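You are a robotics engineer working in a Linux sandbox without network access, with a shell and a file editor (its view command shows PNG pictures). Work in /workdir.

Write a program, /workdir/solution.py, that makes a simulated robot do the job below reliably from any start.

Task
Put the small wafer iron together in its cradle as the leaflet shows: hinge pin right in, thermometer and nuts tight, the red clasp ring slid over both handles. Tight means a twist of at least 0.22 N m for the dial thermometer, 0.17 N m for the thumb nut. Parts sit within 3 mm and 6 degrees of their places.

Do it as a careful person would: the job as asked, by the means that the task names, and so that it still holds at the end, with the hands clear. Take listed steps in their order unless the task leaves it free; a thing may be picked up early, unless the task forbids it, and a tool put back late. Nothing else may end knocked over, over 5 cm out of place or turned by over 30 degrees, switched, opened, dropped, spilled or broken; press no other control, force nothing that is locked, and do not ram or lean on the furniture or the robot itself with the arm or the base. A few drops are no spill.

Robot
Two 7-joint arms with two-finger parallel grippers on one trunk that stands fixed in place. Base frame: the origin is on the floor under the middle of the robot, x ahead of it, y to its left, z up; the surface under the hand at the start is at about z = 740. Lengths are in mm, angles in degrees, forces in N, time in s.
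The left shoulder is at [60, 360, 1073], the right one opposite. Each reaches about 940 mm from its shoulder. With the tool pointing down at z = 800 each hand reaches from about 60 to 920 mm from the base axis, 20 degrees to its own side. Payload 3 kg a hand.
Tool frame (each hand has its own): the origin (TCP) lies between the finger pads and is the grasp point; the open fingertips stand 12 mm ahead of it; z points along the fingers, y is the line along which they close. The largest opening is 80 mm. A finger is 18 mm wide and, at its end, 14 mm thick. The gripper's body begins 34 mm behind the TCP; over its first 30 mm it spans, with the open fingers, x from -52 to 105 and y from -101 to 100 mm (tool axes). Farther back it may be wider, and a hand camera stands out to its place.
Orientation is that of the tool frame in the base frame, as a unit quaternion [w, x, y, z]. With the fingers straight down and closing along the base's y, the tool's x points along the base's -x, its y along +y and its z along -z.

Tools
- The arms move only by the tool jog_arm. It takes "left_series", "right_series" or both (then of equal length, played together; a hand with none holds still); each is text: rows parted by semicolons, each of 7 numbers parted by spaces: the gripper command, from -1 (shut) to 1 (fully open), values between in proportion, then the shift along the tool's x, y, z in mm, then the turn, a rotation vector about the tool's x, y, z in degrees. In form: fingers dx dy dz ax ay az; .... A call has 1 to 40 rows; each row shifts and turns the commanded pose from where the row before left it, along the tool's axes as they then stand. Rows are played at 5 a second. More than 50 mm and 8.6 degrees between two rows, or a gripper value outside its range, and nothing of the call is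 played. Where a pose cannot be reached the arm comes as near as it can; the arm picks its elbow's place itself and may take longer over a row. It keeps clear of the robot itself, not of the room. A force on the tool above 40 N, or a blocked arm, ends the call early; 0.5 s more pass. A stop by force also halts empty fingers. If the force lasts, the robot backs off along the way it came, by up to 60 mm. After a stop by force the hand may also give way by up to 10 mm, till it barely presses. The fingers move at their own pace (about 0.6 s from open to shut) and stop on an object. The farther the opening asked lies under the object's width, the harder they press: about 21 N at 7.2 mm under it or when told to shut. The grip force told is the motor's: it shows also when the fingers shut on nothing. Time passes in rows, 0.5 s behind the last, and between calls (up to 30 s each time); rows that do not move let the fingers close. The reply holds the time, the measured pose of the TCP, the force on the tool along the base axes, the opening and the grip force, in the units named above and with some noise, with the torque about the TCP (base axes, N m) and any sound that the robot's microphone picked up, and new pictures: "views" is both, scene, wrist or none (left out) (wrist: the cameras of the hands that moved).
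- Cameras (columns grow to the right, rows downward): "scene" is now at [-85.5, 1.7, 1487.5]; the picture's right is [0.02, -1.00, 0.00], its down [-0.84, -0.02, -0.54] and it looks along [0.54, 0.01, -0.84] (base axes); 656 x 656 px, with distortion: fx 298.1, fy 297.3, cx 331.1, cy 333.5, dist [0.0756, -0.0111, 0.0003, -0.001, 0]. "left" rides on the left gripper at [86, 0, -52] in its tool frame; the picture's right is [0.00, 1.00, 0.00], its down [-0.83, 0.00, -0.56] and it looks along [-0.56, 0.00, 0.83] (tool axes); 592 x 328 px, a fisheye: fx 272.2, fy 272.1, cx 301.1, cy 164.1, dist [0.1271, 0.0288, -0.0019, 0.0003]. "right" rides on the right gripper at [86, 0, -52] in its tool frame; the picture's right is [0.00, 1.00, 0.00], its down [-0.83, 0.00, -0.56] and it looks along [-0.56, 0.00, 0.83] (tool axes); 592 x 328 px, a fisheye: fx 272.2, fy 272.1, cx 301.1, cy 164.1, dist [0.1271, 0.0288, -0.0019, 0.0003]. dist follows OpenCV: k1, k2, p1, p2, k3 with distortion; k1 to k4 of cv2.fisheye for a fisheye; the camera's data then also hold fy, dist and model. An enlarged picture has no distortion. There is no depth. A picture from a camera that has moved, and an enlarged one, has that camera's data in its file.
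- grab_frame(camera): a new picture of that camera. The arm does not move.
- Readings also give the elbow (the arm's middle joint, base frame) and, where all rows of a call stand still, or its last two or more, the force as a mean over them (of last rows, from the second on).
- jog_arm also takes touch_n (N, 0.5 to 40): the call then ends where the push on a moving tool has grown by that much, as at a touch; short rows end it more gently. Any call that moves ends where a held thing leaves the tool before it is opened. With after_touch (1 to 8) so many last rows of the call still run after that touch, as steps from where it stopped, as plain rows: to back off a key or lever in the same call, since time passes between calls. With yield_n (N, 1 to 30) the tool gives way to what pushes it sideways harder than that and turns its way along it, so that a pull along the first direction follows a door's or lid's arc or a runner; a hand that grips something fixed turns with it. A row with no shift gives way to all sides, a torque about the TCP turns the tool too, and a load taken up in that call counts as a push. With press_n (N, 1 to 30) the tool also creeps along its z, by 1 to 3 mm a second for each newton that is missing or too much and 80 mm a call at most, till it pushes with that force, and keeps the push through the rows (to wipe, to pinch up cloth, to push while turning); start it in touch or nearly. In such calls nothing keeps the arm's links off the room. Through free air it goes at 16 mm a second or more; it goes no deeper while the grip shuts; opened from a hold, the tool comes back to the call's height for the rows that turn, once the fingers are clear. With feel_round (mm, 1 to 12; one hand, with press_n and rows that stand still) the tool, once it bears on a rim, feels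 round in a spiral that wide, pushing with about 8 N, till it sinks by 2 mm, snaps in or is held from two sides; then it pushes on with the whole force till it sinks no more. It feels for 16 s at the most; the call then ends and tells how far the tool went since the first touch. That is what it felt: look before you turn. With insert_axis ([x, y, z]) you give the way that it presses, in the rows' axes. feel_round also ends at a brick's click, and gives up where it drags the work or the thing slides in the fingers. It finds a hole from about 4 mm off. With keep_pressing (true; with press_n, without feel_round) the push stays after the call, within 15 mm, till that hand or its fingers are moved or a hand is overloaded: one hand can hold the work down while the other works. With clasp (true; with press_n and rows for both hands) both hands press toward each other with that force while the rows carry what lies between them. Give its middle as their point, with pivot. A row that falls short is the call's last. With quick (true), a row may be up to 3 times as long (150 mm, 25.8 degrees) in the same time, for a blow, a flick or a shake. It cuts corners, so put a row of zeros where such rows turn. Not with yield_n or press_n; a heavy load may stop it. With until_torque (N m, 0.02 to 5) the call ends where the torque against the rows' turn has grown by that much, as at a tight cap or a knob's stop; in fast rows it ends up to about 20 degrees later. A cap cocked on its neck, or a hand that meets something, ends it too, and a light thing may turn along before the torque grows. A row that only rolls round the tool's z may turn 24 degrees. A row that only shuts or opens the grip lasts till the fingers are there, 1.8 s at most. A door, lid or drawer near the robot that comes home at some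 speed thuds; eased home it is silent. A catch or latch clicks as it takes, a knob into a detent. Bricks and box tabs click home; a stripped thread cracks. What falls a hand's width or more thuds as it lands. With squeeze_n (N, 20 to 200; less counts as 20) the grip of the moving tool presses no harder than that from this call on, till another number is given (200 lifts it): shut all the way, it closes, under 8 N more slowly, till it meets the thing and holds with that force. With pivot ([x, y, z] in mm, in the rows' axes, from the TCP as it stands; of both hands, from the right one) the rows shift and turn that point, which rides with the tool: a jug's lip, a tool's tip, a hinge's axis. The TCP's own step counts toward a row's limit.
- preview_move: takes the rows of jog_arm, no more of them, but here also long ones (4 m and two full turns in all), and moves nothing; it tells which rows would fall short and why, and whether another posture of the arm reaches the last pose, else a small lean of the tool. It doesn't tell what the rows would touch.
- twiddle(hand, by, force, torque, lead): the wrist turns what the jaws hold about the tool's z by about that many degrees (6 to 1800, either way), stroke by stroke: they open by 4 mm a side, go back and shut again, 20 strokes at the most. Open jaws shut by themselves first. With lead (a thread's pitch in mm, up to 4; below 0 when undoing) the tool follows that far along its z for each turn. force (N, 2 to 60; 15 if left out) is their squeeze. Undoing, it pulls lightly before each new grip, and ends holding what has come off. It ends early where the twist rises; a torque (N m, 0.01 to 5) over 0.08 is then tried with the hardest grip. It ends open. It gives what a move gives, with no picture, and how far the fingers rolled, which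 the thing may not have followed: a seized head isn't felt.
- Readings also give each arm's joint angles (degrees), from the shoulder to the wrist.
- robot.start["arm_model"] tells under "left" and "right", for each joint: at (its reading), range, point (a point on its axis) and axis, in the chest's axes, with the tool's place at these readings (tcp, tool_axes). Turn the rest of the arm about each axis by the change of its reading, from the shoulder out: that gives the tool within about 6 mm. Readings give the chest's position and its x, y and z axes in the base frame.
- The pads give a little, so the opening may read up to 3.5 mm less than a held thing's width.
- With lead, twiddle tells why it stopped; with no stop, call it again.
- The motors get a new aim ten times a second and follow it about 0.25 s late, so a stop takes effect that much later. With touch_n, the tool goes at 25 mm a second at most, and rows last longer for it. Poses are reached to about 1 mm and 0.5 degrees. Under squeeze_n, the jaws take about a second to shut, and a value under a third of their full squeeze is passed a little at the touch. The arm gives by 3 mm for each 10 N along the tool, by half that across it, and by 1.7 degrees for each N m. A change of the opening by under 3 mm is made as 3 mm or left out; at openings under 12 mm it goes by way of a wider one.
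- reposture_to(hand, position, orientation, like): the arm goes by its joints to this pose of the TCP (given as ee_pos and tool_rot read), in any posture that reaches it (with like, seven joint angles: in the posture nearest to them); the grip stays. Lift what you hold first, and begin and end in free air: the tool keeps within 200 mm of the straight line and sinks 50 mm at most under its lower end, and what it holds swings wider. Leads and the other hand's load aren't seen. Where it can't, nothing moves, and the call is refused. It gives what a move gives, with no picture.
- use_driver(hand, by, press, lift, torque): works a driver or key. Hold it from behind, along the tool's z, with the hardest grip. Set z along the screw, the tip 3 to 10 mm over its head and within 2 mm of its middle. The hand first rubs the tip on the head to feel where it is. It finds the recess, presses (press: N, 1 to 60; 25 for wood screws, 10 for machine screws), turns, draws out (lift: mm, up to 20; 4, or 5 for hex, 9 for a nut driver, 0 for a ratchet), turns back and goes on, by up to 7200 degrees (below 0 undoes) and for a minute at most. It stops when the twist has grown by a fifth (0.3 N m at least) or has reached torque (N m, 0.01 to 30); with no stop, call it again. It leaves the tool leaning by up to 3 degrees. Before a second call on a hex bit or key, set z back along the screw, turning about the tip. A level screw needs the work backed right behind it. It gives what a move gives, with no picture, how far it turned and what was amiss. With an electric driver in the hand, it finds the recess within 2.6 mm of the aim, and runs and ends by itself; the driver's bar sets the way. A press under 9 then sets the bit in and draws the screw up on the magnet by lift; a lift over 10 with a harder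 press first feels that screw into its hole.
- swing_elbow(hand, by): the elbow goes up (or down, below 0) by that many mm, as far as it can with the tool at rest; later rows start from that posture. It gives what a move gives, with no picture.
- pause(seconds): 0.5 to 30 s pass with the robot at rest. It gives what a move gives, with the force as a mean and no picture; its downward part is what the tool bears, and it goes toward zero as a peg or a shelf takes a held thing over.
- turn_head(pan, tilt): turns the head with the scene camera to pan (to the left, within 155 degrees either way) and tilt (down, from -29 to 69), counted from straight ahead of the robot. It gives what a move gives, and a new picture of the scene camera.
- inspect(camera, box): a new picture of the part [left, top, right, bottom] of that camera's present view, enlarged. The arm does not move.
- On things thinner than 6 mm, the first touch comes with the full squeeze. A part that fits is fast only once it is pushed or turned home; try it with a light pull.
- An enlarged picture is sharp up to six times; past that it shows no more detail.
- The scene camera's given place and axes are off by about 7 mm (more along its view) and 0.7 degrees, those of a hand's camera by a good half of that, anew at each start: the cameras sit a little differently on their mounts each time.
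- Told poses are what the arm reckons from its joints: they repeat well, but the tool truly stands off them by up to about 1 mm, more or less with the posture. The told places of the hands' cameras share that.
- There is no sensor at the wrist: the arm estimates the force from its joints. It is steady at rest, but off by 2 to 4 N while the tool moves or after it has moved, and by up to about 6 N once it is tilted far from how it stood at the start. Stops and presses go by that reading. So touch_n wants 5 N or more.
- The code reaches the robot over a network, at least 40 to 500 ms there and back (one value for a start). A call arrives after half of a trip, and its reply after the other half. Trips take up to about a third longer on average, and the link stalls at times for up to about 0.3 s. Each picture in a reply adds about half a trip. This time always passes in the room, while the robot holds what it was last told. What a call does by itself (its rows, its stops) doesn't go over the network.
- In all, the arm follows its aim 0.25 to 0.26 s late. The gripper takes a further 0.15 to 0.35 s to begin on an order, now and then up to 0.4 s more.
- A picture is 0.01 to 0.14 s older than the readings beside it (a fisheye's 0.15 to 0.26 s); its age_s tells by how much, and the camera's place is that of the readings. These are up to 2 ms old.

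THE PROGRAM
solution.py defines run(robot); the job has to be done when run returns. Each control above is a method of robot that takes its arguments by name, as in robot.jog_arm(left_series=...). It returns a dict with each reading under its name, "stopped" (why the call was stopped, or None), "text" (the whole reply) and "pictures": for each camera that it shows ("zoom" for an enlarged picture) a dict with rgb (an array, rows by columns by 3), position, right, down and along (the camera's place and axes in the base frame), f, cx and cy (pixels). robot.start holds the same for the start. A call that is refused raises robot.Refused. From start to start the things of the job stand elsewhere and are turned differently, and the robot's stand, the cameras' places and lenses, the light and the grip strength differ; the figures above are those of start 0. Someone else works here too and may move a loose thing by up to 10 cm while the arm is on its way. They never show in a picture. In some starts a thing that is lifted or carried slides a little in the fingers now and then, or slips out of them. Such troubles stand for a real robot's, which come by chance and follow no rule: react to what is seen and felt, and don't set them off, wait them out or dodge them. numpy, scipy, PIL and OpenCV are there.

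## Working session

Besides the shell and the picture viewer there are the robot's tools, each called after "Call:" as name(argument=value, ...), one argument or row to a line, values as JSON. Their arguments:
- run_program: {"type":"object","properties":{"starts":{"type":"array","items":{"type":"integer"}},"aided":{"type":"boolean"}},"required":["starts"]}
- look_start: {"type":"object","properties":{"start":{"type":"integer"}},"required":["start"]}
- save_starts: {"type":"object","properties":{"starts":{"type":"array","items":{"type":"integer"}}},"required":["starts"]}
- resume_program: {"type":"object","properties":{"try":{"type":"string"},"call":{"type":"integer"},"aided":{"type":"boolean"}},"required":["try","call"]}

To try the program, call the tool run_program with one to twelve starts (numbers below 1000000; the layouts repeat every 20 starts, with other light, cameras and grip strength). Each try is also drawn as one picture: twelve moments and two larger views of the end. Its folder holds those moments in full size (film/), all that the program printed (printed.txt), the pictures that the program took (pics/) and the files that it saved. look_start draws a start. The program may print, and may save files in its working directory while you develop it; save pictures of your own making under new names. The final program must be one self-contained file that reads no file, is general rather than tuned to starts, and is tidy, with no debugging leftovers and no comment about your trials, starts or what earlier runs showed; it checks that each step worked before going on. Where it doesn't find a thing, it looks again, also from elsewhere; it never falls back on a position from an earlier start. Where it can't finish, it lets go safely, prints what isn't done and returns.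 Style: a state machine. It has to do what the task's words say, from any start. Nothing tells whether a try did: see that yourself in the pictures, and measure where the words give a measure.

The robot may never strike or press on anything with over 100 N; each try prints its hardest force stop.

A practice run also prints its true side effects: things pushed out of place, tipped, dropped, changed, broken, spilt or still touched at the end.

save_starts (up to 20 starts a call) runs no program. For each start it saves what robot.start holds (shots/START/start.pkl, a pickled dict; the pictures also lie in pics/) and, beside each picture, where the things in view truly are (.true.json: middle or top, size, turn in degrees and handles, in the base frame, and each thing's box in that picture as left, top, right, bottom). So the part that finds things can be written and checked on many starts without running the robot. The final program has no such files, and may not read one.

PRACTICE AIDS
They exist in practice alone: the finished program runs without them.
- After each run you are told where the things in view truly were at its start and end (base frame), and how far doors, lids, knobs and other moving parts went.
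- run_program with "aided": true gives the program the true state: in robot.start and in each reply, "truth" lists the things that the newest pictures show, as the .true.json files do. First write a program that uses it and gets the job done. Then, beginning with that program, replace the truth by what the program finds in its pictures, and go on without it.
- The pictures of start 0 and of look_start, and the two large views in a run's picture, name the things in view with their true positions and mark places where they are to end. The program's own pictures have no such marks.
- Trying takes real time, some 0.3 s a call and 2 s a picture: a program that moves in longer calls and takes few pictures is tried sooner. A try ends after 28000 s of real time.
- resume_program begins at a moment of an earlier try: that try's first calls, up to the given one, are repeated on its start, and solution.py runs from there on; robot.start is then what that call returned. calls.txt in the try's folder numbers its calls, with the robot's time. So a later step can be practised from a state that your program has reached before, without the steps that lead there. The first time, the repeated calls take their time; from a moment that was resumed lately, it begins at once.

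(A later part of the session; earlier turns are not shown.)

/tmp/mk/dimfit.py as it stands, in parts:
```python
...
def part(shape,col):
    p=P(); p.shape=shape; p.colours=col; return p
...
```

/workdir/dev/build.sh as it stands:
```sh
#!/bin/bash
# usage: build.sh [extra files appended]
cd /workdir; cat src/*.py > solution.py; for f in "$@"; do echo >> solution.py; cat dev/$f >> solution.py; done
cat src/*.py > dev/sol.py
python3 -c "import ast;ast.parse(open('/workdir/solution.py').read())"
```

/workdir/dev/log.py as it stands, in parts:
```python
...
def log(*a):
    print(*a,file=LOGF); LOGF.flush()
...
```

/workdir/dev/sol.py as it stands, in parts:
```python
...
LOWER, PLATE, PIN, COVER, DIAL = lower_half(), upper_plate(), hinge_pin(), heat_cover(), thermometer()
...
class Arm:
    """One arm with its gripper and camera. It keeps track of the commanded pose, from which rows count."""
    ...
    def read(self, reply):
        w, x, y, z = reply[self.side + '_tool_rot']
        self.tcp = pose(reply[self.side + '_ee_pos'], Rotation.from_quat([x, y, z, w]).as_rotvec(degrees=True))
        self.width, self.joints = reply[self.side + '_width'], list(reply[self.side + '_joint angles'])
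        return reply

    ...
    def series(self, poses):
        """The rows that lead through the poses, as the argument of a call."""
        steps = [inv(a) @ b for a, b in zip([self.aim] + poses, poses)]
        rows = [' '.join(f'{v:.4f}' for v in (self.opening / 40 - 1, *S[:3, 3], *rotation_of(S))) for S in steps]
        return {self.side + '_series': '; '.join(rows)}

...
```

```bash
cd /workdir; cat > dev/h4.py <<'EOF'
# practice only: lets go of parts in mid-carry to exercise the recovery
MAXTROUBLE=6
DROPPED=set(); CUR={}
_play2=Arm.play
def _drop_play(self,poses,**o):
    job,state=CUR.get('job'),CUR.get('state')
    if job and job.held is not None and not o and state in('grasp','carry') and job.step not in DROPPED and len(poses)>=5 and self.opening==0:
        rng=CUR['rng']
        if state=='grasp':
            if rng.random()>0.15: return _play2(self,poses,**o)
            k=len(poses)-1
        else: k=int(min(len(poses)-1,rng.integers(2,12)))
        DROPPED.add(job.step)
        if job.step.part is PLATE and rng.random()<0.4: return _play2(self,poses,**o)
        P=(poses+poses[-1:]*4)[:k+4]
        rows=self.series(P)[self.side+'_series'].split('; ')
        for i in range(max(0,k-1),len(rows)): rows[i]=f'{(self.width+4)/40-1:.4f} '+rows[i].split(' ',1)[1]
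        self.read(self.robot.jog_arm(**{self.side+'_series':'; '.join(rows)})); self.aim=self.tcp
        _play2(self,[self.aim]); 
        log('DROP',job.step.part.name,P[k][:3,3].round()); print('DROP',job.step.part.name,P[k][:3,3].round())
        return 'the held thing left the tool'
    return _play2(self,poses,**o)
Arm.play=_drop_play
_drive=drive
def drive(job,state,until=None):
    CUR.update(job=job,rng=np.random.default_rng(int(abs(job.arms[0].tcp[:3,3].sum())*10)))
    def watch(job,state): CUR['state']=state.__name__; return False
    return _drive(job,state,watch)
EOF
dev/build.sh log.py h4.py
```

```text
(no output)
```

Call:
run_program(
  starts=[200,201,202,203,204,205,207,208],
  aided=true,
)

```text
start 200: the program ran to its end; ended at 1224 s after 618 calls; force stops 0; side effects: none; picture: runs/039_start200/film.png
truly, at the start (base frame, mm): upper baking plate middle [404.0, 263.0, 766.0], turned 86.0 degrees; hinge pin middle [424.0, -180.0, 756.0], turned -90.0 degrees; heat cover middle [663.0, 318.0, 751.0], turned -4.0 degrees; handle grip middle [588.0, -388.0, 747.0], turned 124.0 degrees; clasp ring middle [447.0, -456.0, 754.0], turned 148.0 degrees; heat spacer middle [364.0, -48.0, 745.0], turned -113.0 degrees; heat spacer middle [477.0, -66.0, 745.0], turned -14.0 degrees; dial thermometer middle [643.0, -254.0, 752.0], turned 140.0 degrees; thumb nut middle [457.0, -250.0, 754.0], turned -90.0 degrees; thumb nut middle [413.0, -399.0, 746.0], turned 157.0 degrees; iron parts board middle [427.0, -245.0, 746.0], turned -90.0 degrees; small iron lower half middle [592.0, -5.0, 779.0], turned -90.0 degrees; pan support middle [622.0, 577.0, 775.0], turned -90.0 degrees; pan support middle [582.0, 577.0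, 775.0], turned -90.0 degrees; pan support middle [662.0, 577.0, 775.0], turned -90.0 degrees; pan support middle [542.0, 577.0, 775.0], turned -90.0 degrees
truly, at the end (base frame, mm): upper baking plate middle [592.0, -8.0, 801.0], turned -91.0 degrees; hinge pin middle [588.0, 169.0, 784.0], turned -93.0 degrees; heat cover middle [594.0, 74.0, 799.0], turned -21.0 degrees; handle grip middle [590.0, -101.0, 805.0], turned 88.0 degrees; clasp ring middle [447.0, -456.0, 754.0], turned 148.0 degrees; heat spacer middle [589.0, -131.0, 793.0], turned 173.0 degrees; heat spacer middle [590.0, -71.0, 793.0], turned 29.0 degrees; dial thermometer middle [593.0, 74.0, 822.0], turned 96.0 degrees; thumb nut middle [568.0, -142.0, 746.0], turned -46.0 degrees; thumb nut middle [591.0, -71.0, 818.0], turned 170.0 degrees; iron parts board middle [423.0, -244.0, 746.0], turned -89.0 degrees; small iron lower half middle [592.0, -6.0, 779.0], turned -91.0 degrees; gas knob middle [371.0, 635.0, 768.0], turned -90.0 degrees; leaflet middle [823.0, -14.0, 873.0], turned -95.0 degrees; knob rest middle [377.0, 635.0, 746.0], turned -90.0 degrees; burner cup middle [467.0, 605.0, 766.0], turned -90.0 degrees
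truly, parts that move: take-home box left lid wing turns from 90 (shut) to 0 (open) degrees: 0 at the start, 0 to 0 on the way, 0 at the end; take-home box left back ear turns from 90 (shut) to 0 (open) degrees: 0 at the start, 0 to 0 on the way, 0 at the end; take-home box lid turns from 90 (shut) to 0 (open) degrees: 0 at the start, 0 to 0 on the way, 0 at the end; take-home box lid flap turns from 90 (shut) to 0 (open) degrees: 0 at the start, 0 to 0 on the way, 0 at the end; take-home box right lid wing turns from 90 (shut) to 0 (open) degrees: 0 at the start, 0 to 0 on the way, 0 at the end
DROP hinge pin [ 405. -157.  860.]
[92] carry: the part has slipped out of its hold
DROP heat cover [643. 200. 861.]
[146] carry: the part has slipped out of its hold
DROP thermometer [ 632. -184.  861.]
[204] carry: the part has slipped out of its hold
DROP spacer [364. -46. 860.]
[274] carry: the part has slipped out of its hold
DROP spacer [ 546. -112.  860.]
[326] carry: the part has slipped out of its hold
DROP handle grip [ 589. -314.  860.]
[382] carry: the part has slipped out of its hold
[428] grasp: the thumb nut has been moved
DROP thumb nut [ 480. -275.  822.]
[460] carry: the part has slipped out of its hold
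DROP thumb nut [ 590. -138.  863.]
[530] carry: the part has slipped out of its hold
[548] measure: no hand can take the thumb nut
[562] measure: no hand can take the thumb nut
[576] measure: no hand can take the thumb nut
[590] measure: no hand can take the thumb nut
[604] measure: no hand can take the thumb nut
[618] measure: no hand can take the thumb nut
dev stop 618

start 201: the program ran to its end; ended at 1980 s after 765 calls; force stops 0; side effects: none; picture: runs/039_start201/film.png
truly, at the start (base frame, mm): upper baking plate middle [407.0, 176.0, 766.0], turned 98.0 degrees; hinge pin middle [411.0, -259.0, 756.0], turned -85.0 degrees; heat cover middle [610.0, 190.0, 751.0], turned -96.0 degrees; handle grip middle [602.0, -399.0, 747.0], turned 96.0 degrees; clasp ring middle [450.0, -501.0, 754.0], turned 122.0 degrees; heat spacer middle [677.0, -170.0, 745.0], turned -20.0 degrees; heat spacer middle [426.0, -107.0, 745.0], turned 28.0 degrees; dial thermometer middle [754.0, -280.0, 752.0], turned -158.0 degrees; thumb nut middle [450.0, -326.0, 754.0], turned -85.0 degrees; thumb nut middle [487.0, -408.0, 754.0], turned -44.0 degrees; leaflet middle [835.0, -11.0, 873.0], turned -94.0 degrees; iron parts board middle [420.0, -324.0, 746.0], turned -85.0 degrees; small iron lower half middle [592.0, -105.0, 779.0], turned -90.0 degrees; pan support middle [662.0, 477.0, 775.0], turned -90.0 degrees; pan support middle [622.0, 477.0, 775.0], turned -90.0 degrees; pan support middle [582.0, 477.0, 775.0], turned -90.0 degrees
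truly, at the end (base frame, mm): upper baking plate middle [591.0, -105.0, 801.0], turned -90.0 degrees; hinge pin middle [586.0, 71.0, 784.0], turned -91.0 degrees; heat cover middle [592.0, -23.0, 799.0], turned -86.0 degrees; handle grip middle [591.0, -198.0, 805.0], turned 90.0 degrees; clasp ring middle [591.0, -266.0, 778.0], turned -90.0 degrees; heat spacer middle [591.0, -228.0, 793.0], turned 61.0 degrees; heat spacer middle [591.0, -169.0, 793.0], turned 43.0 degrees; dial thermometer middle [591.0, -23.0, 822.0], turned -85.0 degrees; thumb nut middle [591.0, -228.0, 818.0], turned 152.0 degrees; thumb nut middle [591.0, -168.0, 818.0], turned -41.0 degrees; gas knob middle [371.0, 535.0, 768.0], turned -90.0 degrees; take-home box left lid wing middle [399.0, -817.0, 741.0], turned to 0.0 degrees (shut 90.0, open 0.0); knob rest middle [377.0, 535.0, 746.0], turned -90.0 degrees; take-home box lid flap middle [502.0, -722.0, 741.0], turned to 0.0 degrees (shut 90.0, open 0.0); burner cup middle [467.0, 505.0, 766.0], turned -90.0 degrees; take-home box lid middle [502.0, -820.0, 741.0], turned to 0.0 degrees (shut 90.0, open 0.0)
truly, parts that move: take-home box left lid wing turns from 90 (shut) to 0 (open) degrees: 0 at the start, 0 to 0 on the way, 0 at the end; take-home box lid flap turns from 90 (shut) to 0 (open) degrees: 0 at the start, 0 to 0 on the way, 0 at the end; take-home box lid turns from 90 (shut) to 0 (open) degrees: 0 at the start, 0 to 0 on the way, 0 at the end; take-home box left back ear turns from 90 (shut) to 0 (open) degrees: 0 at the start, 0 to 0 on the way, 0 at the end
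DROP upper plate [418.  95. 860.]
[83] carry: the part has slipped out of its hold
[129] grasp: the hinge pin has been moved
DROP hinge pin [ 460. -142.  860.]
[156] carry: the part has slipped out of its hold
[209] grasp: the part has slipped out of its hold
DROP heat cover [608. 156. 839.]
[235] carry: the part has slipped out of its hold
[258] grasp: the part has slipped out of its hold
DROP thermometer [ 667. -145.  863.]
[312] carry: the part has slipped out of its hold
DROP spacer [ 447. -114.  860.]
[387] carry: the part has slipped out of its hold
DROP spacer [428. -80. 860.]
[445] carry: the part has slipped out of its hold
DROP handle grip [ 600. -377.  860.]
[506] carry: the part has slipped out of its hold
DROP thumb nut [ 537. -296.  860.]
[559] carry: the part has slipped out of its hold
DROP thumb nut [ 571. -243.  852.]
[635] carry: the part has slipped out of its hold
DROP clasp ring [ 462. -476.  789.]
[720] carry: the part has slipped out of its hold
The wafer iron is put together.

start 202: the program ran to its end; ended at 510 s after 307 calls; force stops 0; side effects: none; picture: runs/039_start202/film.png
truly, at the start (base frame, mm): upper baking plate middle [402.0, 94.0, 766.0], turned -93.0 degrees; hinge pin middle [412.0, -226.0, 756.0], turned -88.0 degrees; heat cover middle [599.0, 321.0, 751.0], turned 147.0 degrees; handle grip middle [574.0, -353.0, 747.0], turned -82.0 degrees; clasp ring middle [431.0, -516.0, 754.0], turned 176.0 degrees; heat spacer middle [437.0, -149.0, 745.0], turned -87.0 degrees; heat spacer middle [339.0, -385.0, 749.0], turned -157.0 degrees; dial thermometer middle [689.0, -359.0, 752.0], turned 32.0 degrees; thumb nut middle [455.0, -267.0, 754.0], turned -12.0 degrees; thumb nut middle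 [518.0, -489.0, 746.0], turned 9.0 degrees; small iron lower half middle [592.0, -55.0, 779.0], turned -90.0 degrees; iron parts board middle [417.0, -291.0, 746.0], turned -88.0 degrees; leaflet middle [851.0, 46.0, 873.0], turned -82.0 degrees
truly, at the end (base frame, mm): upper baking plate middle [593.0, -58.0, 801.0], turned -91.0 degrees; hinge pin middle [588.0, 119.0, 784.0], turned -175.0 degrees; heat cover middle [594.0, 24.0, 799.0], turned 118.0 degrees; handle grip middle [574.0, -353.0, 747.0], turned -82.0 degrees; clasp ring middle [431.0, -516.0, 754.0], turned 176.0 degrees; heat spacer middle [437.0, -149.0, 745.0], turned -87.0 degrees; heat spacer middle [339.0, -385.0, 749.0], turned -157.0 degrees; dial thermometer middle [419.0, 5.0, 759.0], turned -50.0 degrees; thumb nut middle [455.0, -267.0, 754.0], turned -12.0 degrees; thumb nut middle [518.0, -489.0, 746.0], turned 9.0 degrees; leaflet middle [851.0, 46.0, 873.0], turned -82.0 degrees; gas knob middle [371.0, 585.0, 768.0], turned -90.0 degrees; knob rest middle [377.0, 585.0, 746.0], turned -90.0 degrees; burner cup middle [467.0, 555.0, 766.0], turned -90.0 degrees; small iron lower half middle [592.0, -56.0, 779.0], turned -91.0 degrees; burner cap middle [412.0, 485.0, 748.0], turned -90.0 degrees
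truly, parts that move: take-home box left lid wing turns from 90 (shut) to 0 (open) degrees: 0 at the start, 0 to 0 on the way, 0 at the end; take-home box left back ear turns from 90 (shut) to 0 (open) degrees: 0 at the start, 0 to 0 on the way, 0 at the end; take-home box lid flap turns from 90 (shut) to 0 (open) degrees: 0 at the start, 0 to 0 on the way, 0 at the end; take-home box lid turns from 90 (shut) to 0 (open) degrees: 0 at the start, 0 to 0 on the way, 0 at the end; take-home box back wall turns from 90 (shut) to 0 (open) degrees: -0 at the start, -0 to -0 on the way, -0 at the end; take-home box right lid wing turns from 90 (shut) to 0 (open) degrees: 0 at the start, 0 to 0 on the way, 0 at the end
DROP hinge pin [487. -42. 860.]
[89] carry: the part has slipped out of its hold
DROP heat cover [604. 152. 862.]
[146] carry: the part has slipped out of its hold
DROP thermometer [ 635. -143.  863.]
[201] carry: the part has slipped out of its hold
[243] grasp: the thermometer has been moved
[262] grasp: the thermometer has been moved
[282] measure: the thermometer is not where it was
[296] measure: no hand can take the thermometer
[307] measure: no hand can take the thermometer
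dev stop 307

start 203: the program ran to its end; ended at 891 s after 529 calls; force stops 0; side effects: none; picture: runs/039_start203/film.png
truly, at the start (base frame, mm): upper baking plate middle [415.0, 167.0, 766.0], turned -88.0 degrees; hinge pin middle [424.0, -180.0, 756.0], turned -90.0 degrees; heat cover middle [616.0, 278.0, 751.0], turned -52.0 degrees; handle grip middle [631.0, -347.0, 747.0], turned 11.0 degrees; clasp ring middle [329.0, -262.0, 754.0], turned -164.0 degrees; heat spacer middle [373.0, -141.0, 753.0], turned -100.0 degrees; heat spacer middle [405.0, -435.0, 745.0], turned 57.0 degrees; dial thermometer middle [555.0, -271.0, 752.0], turned 15.0 degrees; thumb nut middle [441.0, -288.0, 754.0], turned 32.0 degrees; thumb nut middle [426.0, -357.0, 751.0], turned -176.0 degrees; small iron lower half middle [592.0, -5.0, 779.0], turned -90.0 degrees; iron parts board middle [427.0, -245.0, 746.0], turned -90.0 degrees; leaflet middle [847.0, -61.0, 873.0], turned -96.0 degrees
truly, at the end (base frame, mm): upper baking plate middle [593.0, -7.0, 801.0], turned -90.0 degrees; hinge pin middle [587.0, 169.0, 784.0], turned 90.0 degrees; heat cover middle [616.0, 232.0, 778.0], turned -52.0 degrees; handle grip middle [631.0, -347.0, 747.0], turned 11.0 degrees; clasp ring middle [329.0, -262.0, 754.0], turned -164.0 degrees; heat spacer middle [373.0, -141.0, 753.0], turned -100.0 degrees; heat spacer middle [405.0, -435.0, 745.0], turned 57.0 degrees; dial thermometer middle [555.0, -271.0, 752.0], turned 15.0 degrees; thumb nut middle [441.0, -288.0, 754.0], turned 32.0 degrees; thumb nut middle [426.0, -357.0, 751.0], turned -176.0 degrees; pan support middle [662.0, 577.0, 775.0], turned -90.0 degrees; small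 iron lower half middle [592.0, -5.0, 779.0], turned -90.0 degrees; pan support middle [622.0, 577.0, 775.0], turned -90.0 degrees; take-home box left lid wing middle [399.0, -717.0, 741.0], turned to 0.0 degrees (shut 90.0, open 0.0); pan support middle [582.0, 577.0, 775.0], turned -90.0 degrees; support rack middle [602.0, 570.0, 751.0], turned -90.0 degrees
truly, parts that move: take-home box left lid wing turns from 90 (shut) to 0 (open) degrees: 0 at the start, 0 to 0 on the way, 0 at the end; take-home box left back ear turns from 90 (shut) to 0 (open) degrees: 0 at the start, 0 to 0 on the way, 0 at the end; take-home box lid turns from 90 (shut) to 0 (open) degrees: 0 at the start, 0 to 0 on the way, 0 at the end; take-home box lid flap turns from 90 (shut) to 0 (open) degrees: 0 at the start, 0 to 0 on the way, 0 at the end; take-home box back wall turns from 90 (shut) to 0 (open) degrees: -0 at the start, -0 to -0 on the way, -0 at the end
DROP upper plate [538. 148. 860.]
[62] carry: the part has slipped out of its hold
DROP hinge pin [476. -26. 860.]
[115] carry: the part has slipped out of its hold
DROP heat cover [614. 204. 861.]
[171] carry: the part has slipped out of its hold
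[184] search: the heat cover is lost
[249] choose: the heat cover is not in sight
[318] choose: the heat cover is not in sight
[393] choose: the heat cover is not in sight
[458] choose: the heat cover is not in sight
[529] choose: the heat cover is not in sight
dev stop 529

start 204: the program ran to its end; ended at 2699 s after 760 calls; force stops 0; side effects: none; picture: runs/039_start204/film.png
truly, at the start (base frame, mm): upper baking plate middle [342.0, 265.0, 766.0], turned -80.0 degrees; hinge pin middle [374.0, -130.0, 756.0], turned -90.0 degrees; heat cover middle [556.0, 345.0, 751.0], turned 155.0 degrees; handle grip middle [333.0, 2.0, 747.0], turned 92.0 degrees; clasp ring middle [294.0, -386.0, 754.0], turned -2.0 degrees; heat spacer middle [435.0, -3.0, 745.0], turned 83.0 degrees; heat spacer middle [471.0, -186.0, 745.0], turned -83.0 degrees; dial thermometer middle [535.0, -192.0, 752.0], turned -38.0 degrees; thumb nut middle [381.0, -168.0, 754.0], turned 37.0 degrees; thumb nut middle [436.0, -252.0, 754.0], turned 4.0 degrees; small iron lower half middle [542.0, 45.0, 779.0], turned -90.0 degrees; leaflet middle [795.0, 141.0, 873.0], turned -81.0 degrees; iron parts board middle [377.0, -195.0, 746.0], turned -90.0 degrees; take-home box lid flap middle [452.0, -572.0, 741.0], turned to 0.0 degrees (shut 90.0, open 0.0)
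truly, at the end (base frame, mm): upper baking plate middle [537.0, 44.0, 801.0], turned -93.0 degrees; hinge pin middle [533.0, 220.0, 784.0], turned 90.0 degrees; heat cover middle [541.0, 126.0, 799.0], turned 134.0 degrees; handle grip middle [533.0, -49.0, 805.0], turned 88.0 degrees; clasp ring middle [294.0, -386.0, 754.0], turned -2.0 degrees; heat spacer middle [532.0, -79.0, 793.0], turned 79.0 degrees; heat spacer middle [535.0, -19.0, 793.0], turned -136.0 degrees; dial thermometer middle [541.0, 126.0, 822.0], turned 75.0 degrees; thumb nut middle [532.0, -79.0, 818.0], turned 169.0 degrees; thumb nut middle [535.0, -19.0, 818.0], turned 4.0 degrees; small iron lower half middle [542.0, 45.0, 779.0], turned -91.0 degrees; iron parts board middle [377.0, -195.0, 746.0], turned -90.0 degrees; take-home box left lid wing middle [349.0, -667.0, 741.0], turned to 0.0 degrees (shut 90.0, open 0.0); take-home box left back ear middle [339.0, -774.0, 741.0], turned to 0.0 degrees (shut 90.0, open 0.0); leaflet middle [795.0, 141.0, 873.0], turned -81.0 degrees; take-home box lid middle [452.0, -670.0, 741.0], turned to 0.0 degrees (shut 90.0, open 0.0)
truly, parts that move: take-home box lid flap turns from 90 (shut) to 0 (open) degrees: 0 at the start, 0 to 0 on the way, 0 at the end; take-home box left lid wing turns from 90 (shut) to 0 (open) degrees: 0 at the start, 0 to 0 on the way, 0 at the end; take-home box left back ear turns from 90 (shut) to 0 (open) degrees: 0 at the start, 0 to 0 on the way, 0 at the end; take-home box lid turns from 90 (shut) to 0 (open) degrees: 0 at the start, 0 to 0 on the way, 0 at the end; take-home box back wall turns from 90 (shut) to 0 (open) degrees: -0 at the start, -0 to -0 on the way, -0 at the end; take-home box left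 side turns from 90 (shut) to 0 (open) degrees: 0 at the start, 0 to 0 on the way, 0 at the end
DROP upper plate [447. 199. 860.]
[62] carry: the part has slipped out of its hold
[75] search: the upper plate is lost
[98] grasp: something is in the way of the upper plate
DROP hinge pin [421.  16. 860.]
[153] carry: the part has slipped out of its hold
DROP heat cover [555. 298. 861.]
[218] carry: the part has slipped out of its hold
DROP thermometer [539. -44. 890.]
[270] carry: the part has slipped out of its hold
[333] grasp: the spacer has been moved
DROP spacer [ 559. -209.  779.]
[357] grasp: the part has slipped out of its hold
DROP spacer [483. -27. 860.]
[414] carry: the part has slipped out of its hold
DROP handle grip [379. -14. 860.]
[468] carry: the part has slipped out of its hold
DROP thumb nut [505. -56. 860.]
[520] carry: the part has slipped out of its hold
DROP thumb nut [499. -74. 848.]
[589] carry: the part has slipped out of its hold
dev stop 760

start 205: the program ran to its end; ended at 1681 s after 726 calls; force stops 0; side effects: none; picture: runs/039_start205/film.png
truly, at the start (base frame, mm): upper baking plate middle [485.0, 297.0, 766.0], turned 101.0 degrees; hinge pin middle [503.0, -160.0, 756.0], turned -90.0 degrees; heat cover middle [715.0, 232.0, 751.0], turned 63.0 degrees; handle grip middle [534.0, 15.0, 747.0], turned -76.0 degrees; clasp ring middle [609.0, -412.0, 754.0], turned 130.0 degrees; heat spacer middle [799.0, -258.0, 745.0], turned -61.0 degrees; heat spacer middle [488.0, -374.0, 745.0], turned 83.0 degrees; dial thermometer middle [730.0, -277.0, 752.0], turned -58.0 degrees; thumb nut middle [535.0, -230.0, 754.0], turned -90.0 degrees; thumb nut middle [537.0, -311.0, 754.0], turned -132.0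 degrees; iron parts board middle [506.0, -225.0, 746.0], turned -90.0 degrees; small iron lower half middle [692.0, -5.0, 779.0], turned -90.0 degrees; take-home box lid flap middle [602.0, -622.0, 741.0], turned to 0.0 degrees (shut 90.0, open 0.0)
truly, at the end (base frame, mm): upper baking plate middle [692.0, -5.0, 801.0], turned -90.0 degrees; hinge pin middle [686.0, 171.0, 784.0], turned -90.0 degrees; heat cover middle [692.0, 77.0, 799.0], turned 38.0 degrees; handle grip middle [691.0, -97.0, 805.0], turned -91.0 degrees; clasp ring middle [690.0, -166.0, 778.0], turned 90.0 degrees; heat spacer middle [692.0, -67.0, 793.0], turned -45.0 degrees; heat spacer middle [691.0, -127.0, 793.0], turned 144.0 degrees; dial thermometer middle [692.0, 77.0, 822.0], turned -48.0 degrees; thumb nut middle [691.0, -128.0, 818.0], turned -55.0 degrees; thumb nut middle [692.0, -68.0, 818.0], turned -73.0 degrees; gas knob middle [471.0, 635.0, 768.0], turned -90.0 degrees; knob rest middle [477.0, 635.0, 746.0], turned -90.0 degrees; take-home box left lid wing middle [499.0, -717.0, 741.0], turned to 0.0 degrees (shut 90.0, open 0.0); take-home box left back ear middle [489.0, -824.0, 741.0], turned to 0.0 degrees (shut 90.0, open 0.0); burner cup middle [567.0, 605.0, 766.0], turned -90.0 degrees; burner cap middle [512.0, 535.0, 748.0], turned -90.0 degrees
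truly, parts that move: take-home box lid flap turns from 90 (shut) to 0 (open) degrees: 0 at the start, 0 to 0 on the way, 0 at the end; take-home box left lid wing turns from 90 (shut) to 0 (open) degrees: 0 at the start, 0 to 0 on the way, 0 at the end; take-home box left back ear turns from 90 (shut) to 0 (open) degrees: 0 at the start, 0 to 0 on the way, 0 at the end; take-home box left side turns from 90 (shut) to 0 (open) degrees: 0 at the start, 0 to 0 on the way, 0 at the end; take-home box lid turns from 90 (shut) to 0 (open) degrees: 0 at the start, 0 to 0 on the way, 0 at the end; take-home box right lid wing turns from 90 (shut) to 0 (open) degrees: 0 at the start, 0 to 0 on the way, 0 at the end
DROP upper plate [506. 211. 860.]
[83] carry: the part has slipped out of its hold
DROP hinge pin [ 473. -159.  788.]
[141] grasp: the part has slipped out of its hold
DROP heat cover [712.  82. 863.]
[196] carry: the part has slipped out of its hold
DROP thermometer [ 728. -278.  890.]
[253] carry: the part has slipped out of its hold
DROP spacer [ 488. -374.  860.]
[329] carry: the part has slipped out of its hold
DROP spacer [ 487. -374.  780.]
[381] grasp: the part has slipped out of its hold
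DROP handle grip [494.  -2. 860.]
[439] carry: the part has slipped out of its hold
DROP thumb nut [ 612. -196.  860.]
[496] carry: the part has slipped out of its hold
DROP thumb nut [ 625. -174.  830.]
[572] carry: the part has slipped out of its hold
DROP clasp ring [ 634. -339.  799.]
[660] carry: the part has slipped out of its hold
The wafer iron is put together.

start 207: the program ran to its end; ended at 1671 s after 736 calls; force stops 0; side effects: none; picture: runs/039_start207/film.png
truly, at the start (base frame, mm): upper baking plate middle [542.0, 263.0, 766.0], turned 101.0 degrees; hinge pin middle [563.0, -173.0, 756.0], turned -95.0 degrees; heat cover middle [741.0, 373.0, 751.0], turned -174.0 degrees; handle grip middle [723.0, -335.0, 747.0], turned -68.0 degrees; clasp ring middle [588.0, -422.0, 754.0], turned 125.0 degrees; heat spacer middle [484.0, -259.0, 753.0], turned -162.0 degrees; heat spacer middle [605.0, 8.0, 745.0], turned -14.0 degrees; dial thermometer middle [853.0, -283.0, 752.0], turned -124.0 degrees; thumb nut middle [568.0, -273.0, 754.0], turned 35.0 degrees; thumb nut middle [635.0, -390.0, 746.0], turned -162.0 degrees; iron parts board middle [560.0, -238.0, 746.0], turned -95.0 degrees; small iron lower half middle [742.0, -5.0, 779.0], turned -90.0 degrees
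truly, at the end (base frame, mm): upper baking plate middle [742.0, -5.0, 801.0], turned -90.0 degrees; hinge pin middle [736.0, 171.0, 784.0], turned 92.0 degrees; heat cover middle [742.0, 77.0, 799.0], turned -180.0 degrees; handle grip middle [741.0, -98.0, 805.0], turned -91.0 degrees; clasp ring middle [741.0, -165.0, 778.0], turned 90.0 degrees; heat spacer middle [741.0, -68.0, 793.0], turned 120.0 degrees; heat spacer middle [741.0, -128.0, 793.0], turned -100.0 degrees; dial thermometer middle [742.0, 77.0, 822.0], turned -89.0 degrees; thumb nut middle [741.0, -128.0, 818.0], turned 19.0 degrees; thumb nut middle [742.0, -68.0, 818.0], turned 171.0 degrees; gas knob middle [521.0, 635.0, 768.0], turned -90.0 degrees; knob rest middle [527.0, 635.0, 746.0], turned -90.0 degrees; take-home box left lid wing middle [549.0, -717.0, 741.0], turned to 0.0 degrees (shut 90.0, open 0.0); take-home box left back ear middle [539.0, -824.0, 741.0], turned to 0.0 degrees (shut 90.0, open 0.0); burner cap middle [562.0, 535.0, 748.0], turned -90.0 degrees; burner cup middle [617.0, 605.0, 766.0], turned -90.0 degrees
truly, parts that move: take-home box left lid wing turns from 90 (shut) to 0 (open) degrees: 0 at the start, 0 to 0 on the way, 0 at the end; take-home box left back ear turns from 90 (shut) to 0 (open) degrees: 0 at the start, 0 to 0 on the way, 0 at the end; take-home box lid flap turns from 90 (shut) to 0 (open) degrees: 0 at the start, 0 to 0 on the way, 0 at the end; take-home box lid turns from 90 (shut) to 0 (open) degrees: 0 at the start, 0 to 0 on the way, 0 at the end; take-home box right lid wing turns from 90 (shut) to 0 (open) degrees: 0 at the start, 0 to 0 on the way, 0 at the end
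DROP upper plate [557. 183. 860.]
[66] carry: the part has slipped out of its hold
DROP hinge pin [ 559. -127.  860.]
[120] carry: the part has slipped out of its hold
DROP heat cover [741. 249. 860.]
[173] carry: the part has slipped out of its hold
DROP thermometer [653. -29. 817.]
[254] carry: the part has slipped out of its hold
DROP spacer [ 603. -171.  860.]
[323] carry: the part has slipped out of its hold
[395] grasp: the spacer has been moved
DROP spacer [ 742. -129.  848.]
[421] carry: the part has slipped out of its hold
DROP handle grip [ 724. -336.  840.]
[475] carry: the part has slipped out of its hold
DROP thumb nut [ 635. -389.  780.]
[526] grasp: the part has slipped out of its hold
DROP thumb nut [ 655. -200.  826.]
[602] carry: the part has slipped out of its hold
DROP clasp ring [ 699. -268.  815.]
[686] carry: the part has slipped out of its hold
The wafer iron is put together.

start 208: the program ran to its end; ended at 1479 s after 602 calls; force stops 0; side effects: none; picture: runs/039_start208/film.png
truly, at the start (base frame, mm): upper baking plate middle [350.0, 230.0, 766.0], turned -87.0 degrees; hinge pin middle [360.0, -44.0, 756.0], turned -92.0 degrees; heat cover middle [579.0, 509.0, 751.0], turned -90.0 degrees; handle grip middle [562.0, -69.0, 747.0], turned -14.0 degrees; clasp ring middle [385.0, -332.0, 754.0], turned -178.0 degrees; heat spacer middle [477.0, 29.0, 745.0], turned -25.0 degrees; heat spacer middle [467.0, -135.0, 745.0], turned -115.0 degrees; dial thermometer middle [486.0, -240.0, 752.0], turned 91.0 degrees; thumb nut middle [368.0, -172.0, 754.0], turned 86.0 degrees; thumb nut middle [476.0, -327.0, 746.0], turned -106.0 degrees; small iron lower half middle [542.0, 95.0, 779.0], turned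 -90.0 degrees; leaflet middle [747.0, 140.0, 873.0], turned -93.0 degrees; iron parts board middle [362.0, -109.0, 746.0], turned -92.0 degrees
truly, at the end (base frame, mm): upper baking plate middle [539.0, 93.0, 801.0], turned -91.0 degrees; hinge pin middle [539.0, 269.0, 784.0], turned 92.0 degrees; heat cover middle [542.0, 175.0, 799.0], turned -124.0 degrees; handle grip middle [420.0, 486.0, 747.0], turned 0.0 degrees; clasp ring middle [385.0, -332.0, 754.0], turned -178.0 degrees; heat spacer middle [500.0, 41.0, 745.0], turned 89.0 degrees; heat spacer middle [467.0, -135.0, 745.0], turned -115.0 degrees; dial thermometer middle [541.0, 176.0, 822.0], turned 111.0 degrees; thumb nut middle [368.0, -172.0, 754.0], turned 86.0 degrees; thumb nut middle [476.0, -327.0, 746.0], turned -106.0 degrees; small iron lower half middle [542.0, 95.0, 779.0], turned -91.0 degrees; iron parts board middle [362.0, -109.0, 746.0], turned -92.0 degrees; leaflet middle [747.0, 140.0, 873.0], turned -93.0 degrees; gas knob middle [321.0, 735.0, 768.0], turned -90.0 degrees; burner cup middle [417.0, 705.0, 766.0], turned -90.0 degrees; knob rest middle [327.0, 735.0, 746.0], turned -90.0 degrees
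truly, parts that move: take-home box left back ear turns from 90 (shut) to 0 (open) degrees: 0 at the start, 0 to 0 on the way, 0 at the end; take-home box left lid wing turns from 90 (shut) to 0 (open) degrees: 0 at the start, 0 to 0 on the way, 0 at the end; take-home box left side turns from 90 (shut) to 0 (open) degrees: 0 at the start, 0 to 0 on the way, 0 at the end; take-home box back wall turns from 90 (shut) to 0 (open) degrees: -0 at the start, -0 to -0 on the way, -0 at the end; take-home box lid turns from 90 (shut) to 0 (open) degrees: 0 at the start, 0 to 0 on the way, 0 at the end; take-home box lid flap turns from 90 (shut) to 0 (open) degrees: 0 at the start, 0 to 0 on the way, 0 at the end
DROP upper plate [410. 273. 860.]
[117] carry: the part has slipped out of its hold
[130] search: the upper plate is lost
DROP hinge pin [355.  -1. 860.]
[187] carry: the part has slipped out of its hold
DROP heat cover [578. 287. 863.]
[245] carry: the part has slipped out of its hold
DROP thermometer [ 489. -217.  890.]
[299] carry: the part has slipped out of its hold
DROP spacer [505.  40. 860.]
[368] carry: the part has slipped out of its hold
[389] grasp: something is in the way of the spacer
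[423] grasp: something is in the way of the spacer
[446] grasp: something is in the way of the spacer
[486] grasp: something is in the way of the spacer
[509] grasp: something is in the way of the spacer
[543] grasp: something is in the way of the spacer
[568] grasp: something is in the way of the spacer
[602] grasp: something is in the way of the spacer
dev stop 602
```

```bash
cd /workdir; wc -l src/*.py; ls dev; ls runs | tail -20
```

```text
  108 src/10_geometry.py
  116 src/20_shapes.py
  159 src/30_models.py
  273 src/40_views.py
  223 src/50_arm.py
  179 src/60_plans.py
  113 src/70_bench.py
  624 src/80_job.py
 1795 total
_resume.py
around.sh
ba.py
build.sh
c1.py
c12.py
c13.py
c14.py
c15.py
c2.py
c3.py
c4.py
c5.py
c6.py
c7.py
c8.py
c9.py
cal.pkl
d1.py
d2.py
d3.py
d4.py
dimfit.py
dm.py
drops.py
e1.py
e2.py
e3.py
e4.py
e40.py
e41.py
e5.py
ed.py
explib.py
f1.py
f2.py
f3.py
fit0.py
g1.py
g2.py
g3.py
g4.py
g5.py
g6.py
g7.py
g8.py
h1.py
h2.py
h3.py
h4.py
lg.sh
log.py
lower.pkl
m10.py
m11.py
m12.py
m13.py
m5.py
m6.py
m7.py
m8.py
m9.py
mock.py
mont.py
off.py
ofl.py
p1.py
r1.py
r2.py
resume.sh
sol.py
sol_old.py
src_v1
src_v2
src_v3
t1.py
t2.py
t3.py
t4.py
t5.py
t6.py
vw.py
038_start109
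038_start110
038_start112
038_start113
038_start114
038_start115
038_start116
038_start117
038_start118
038_start119
038_start126
038_start131
039_start200
039_start201
039_start202
039_start203
039_start204
039_start205
039_start207
039_start208
```

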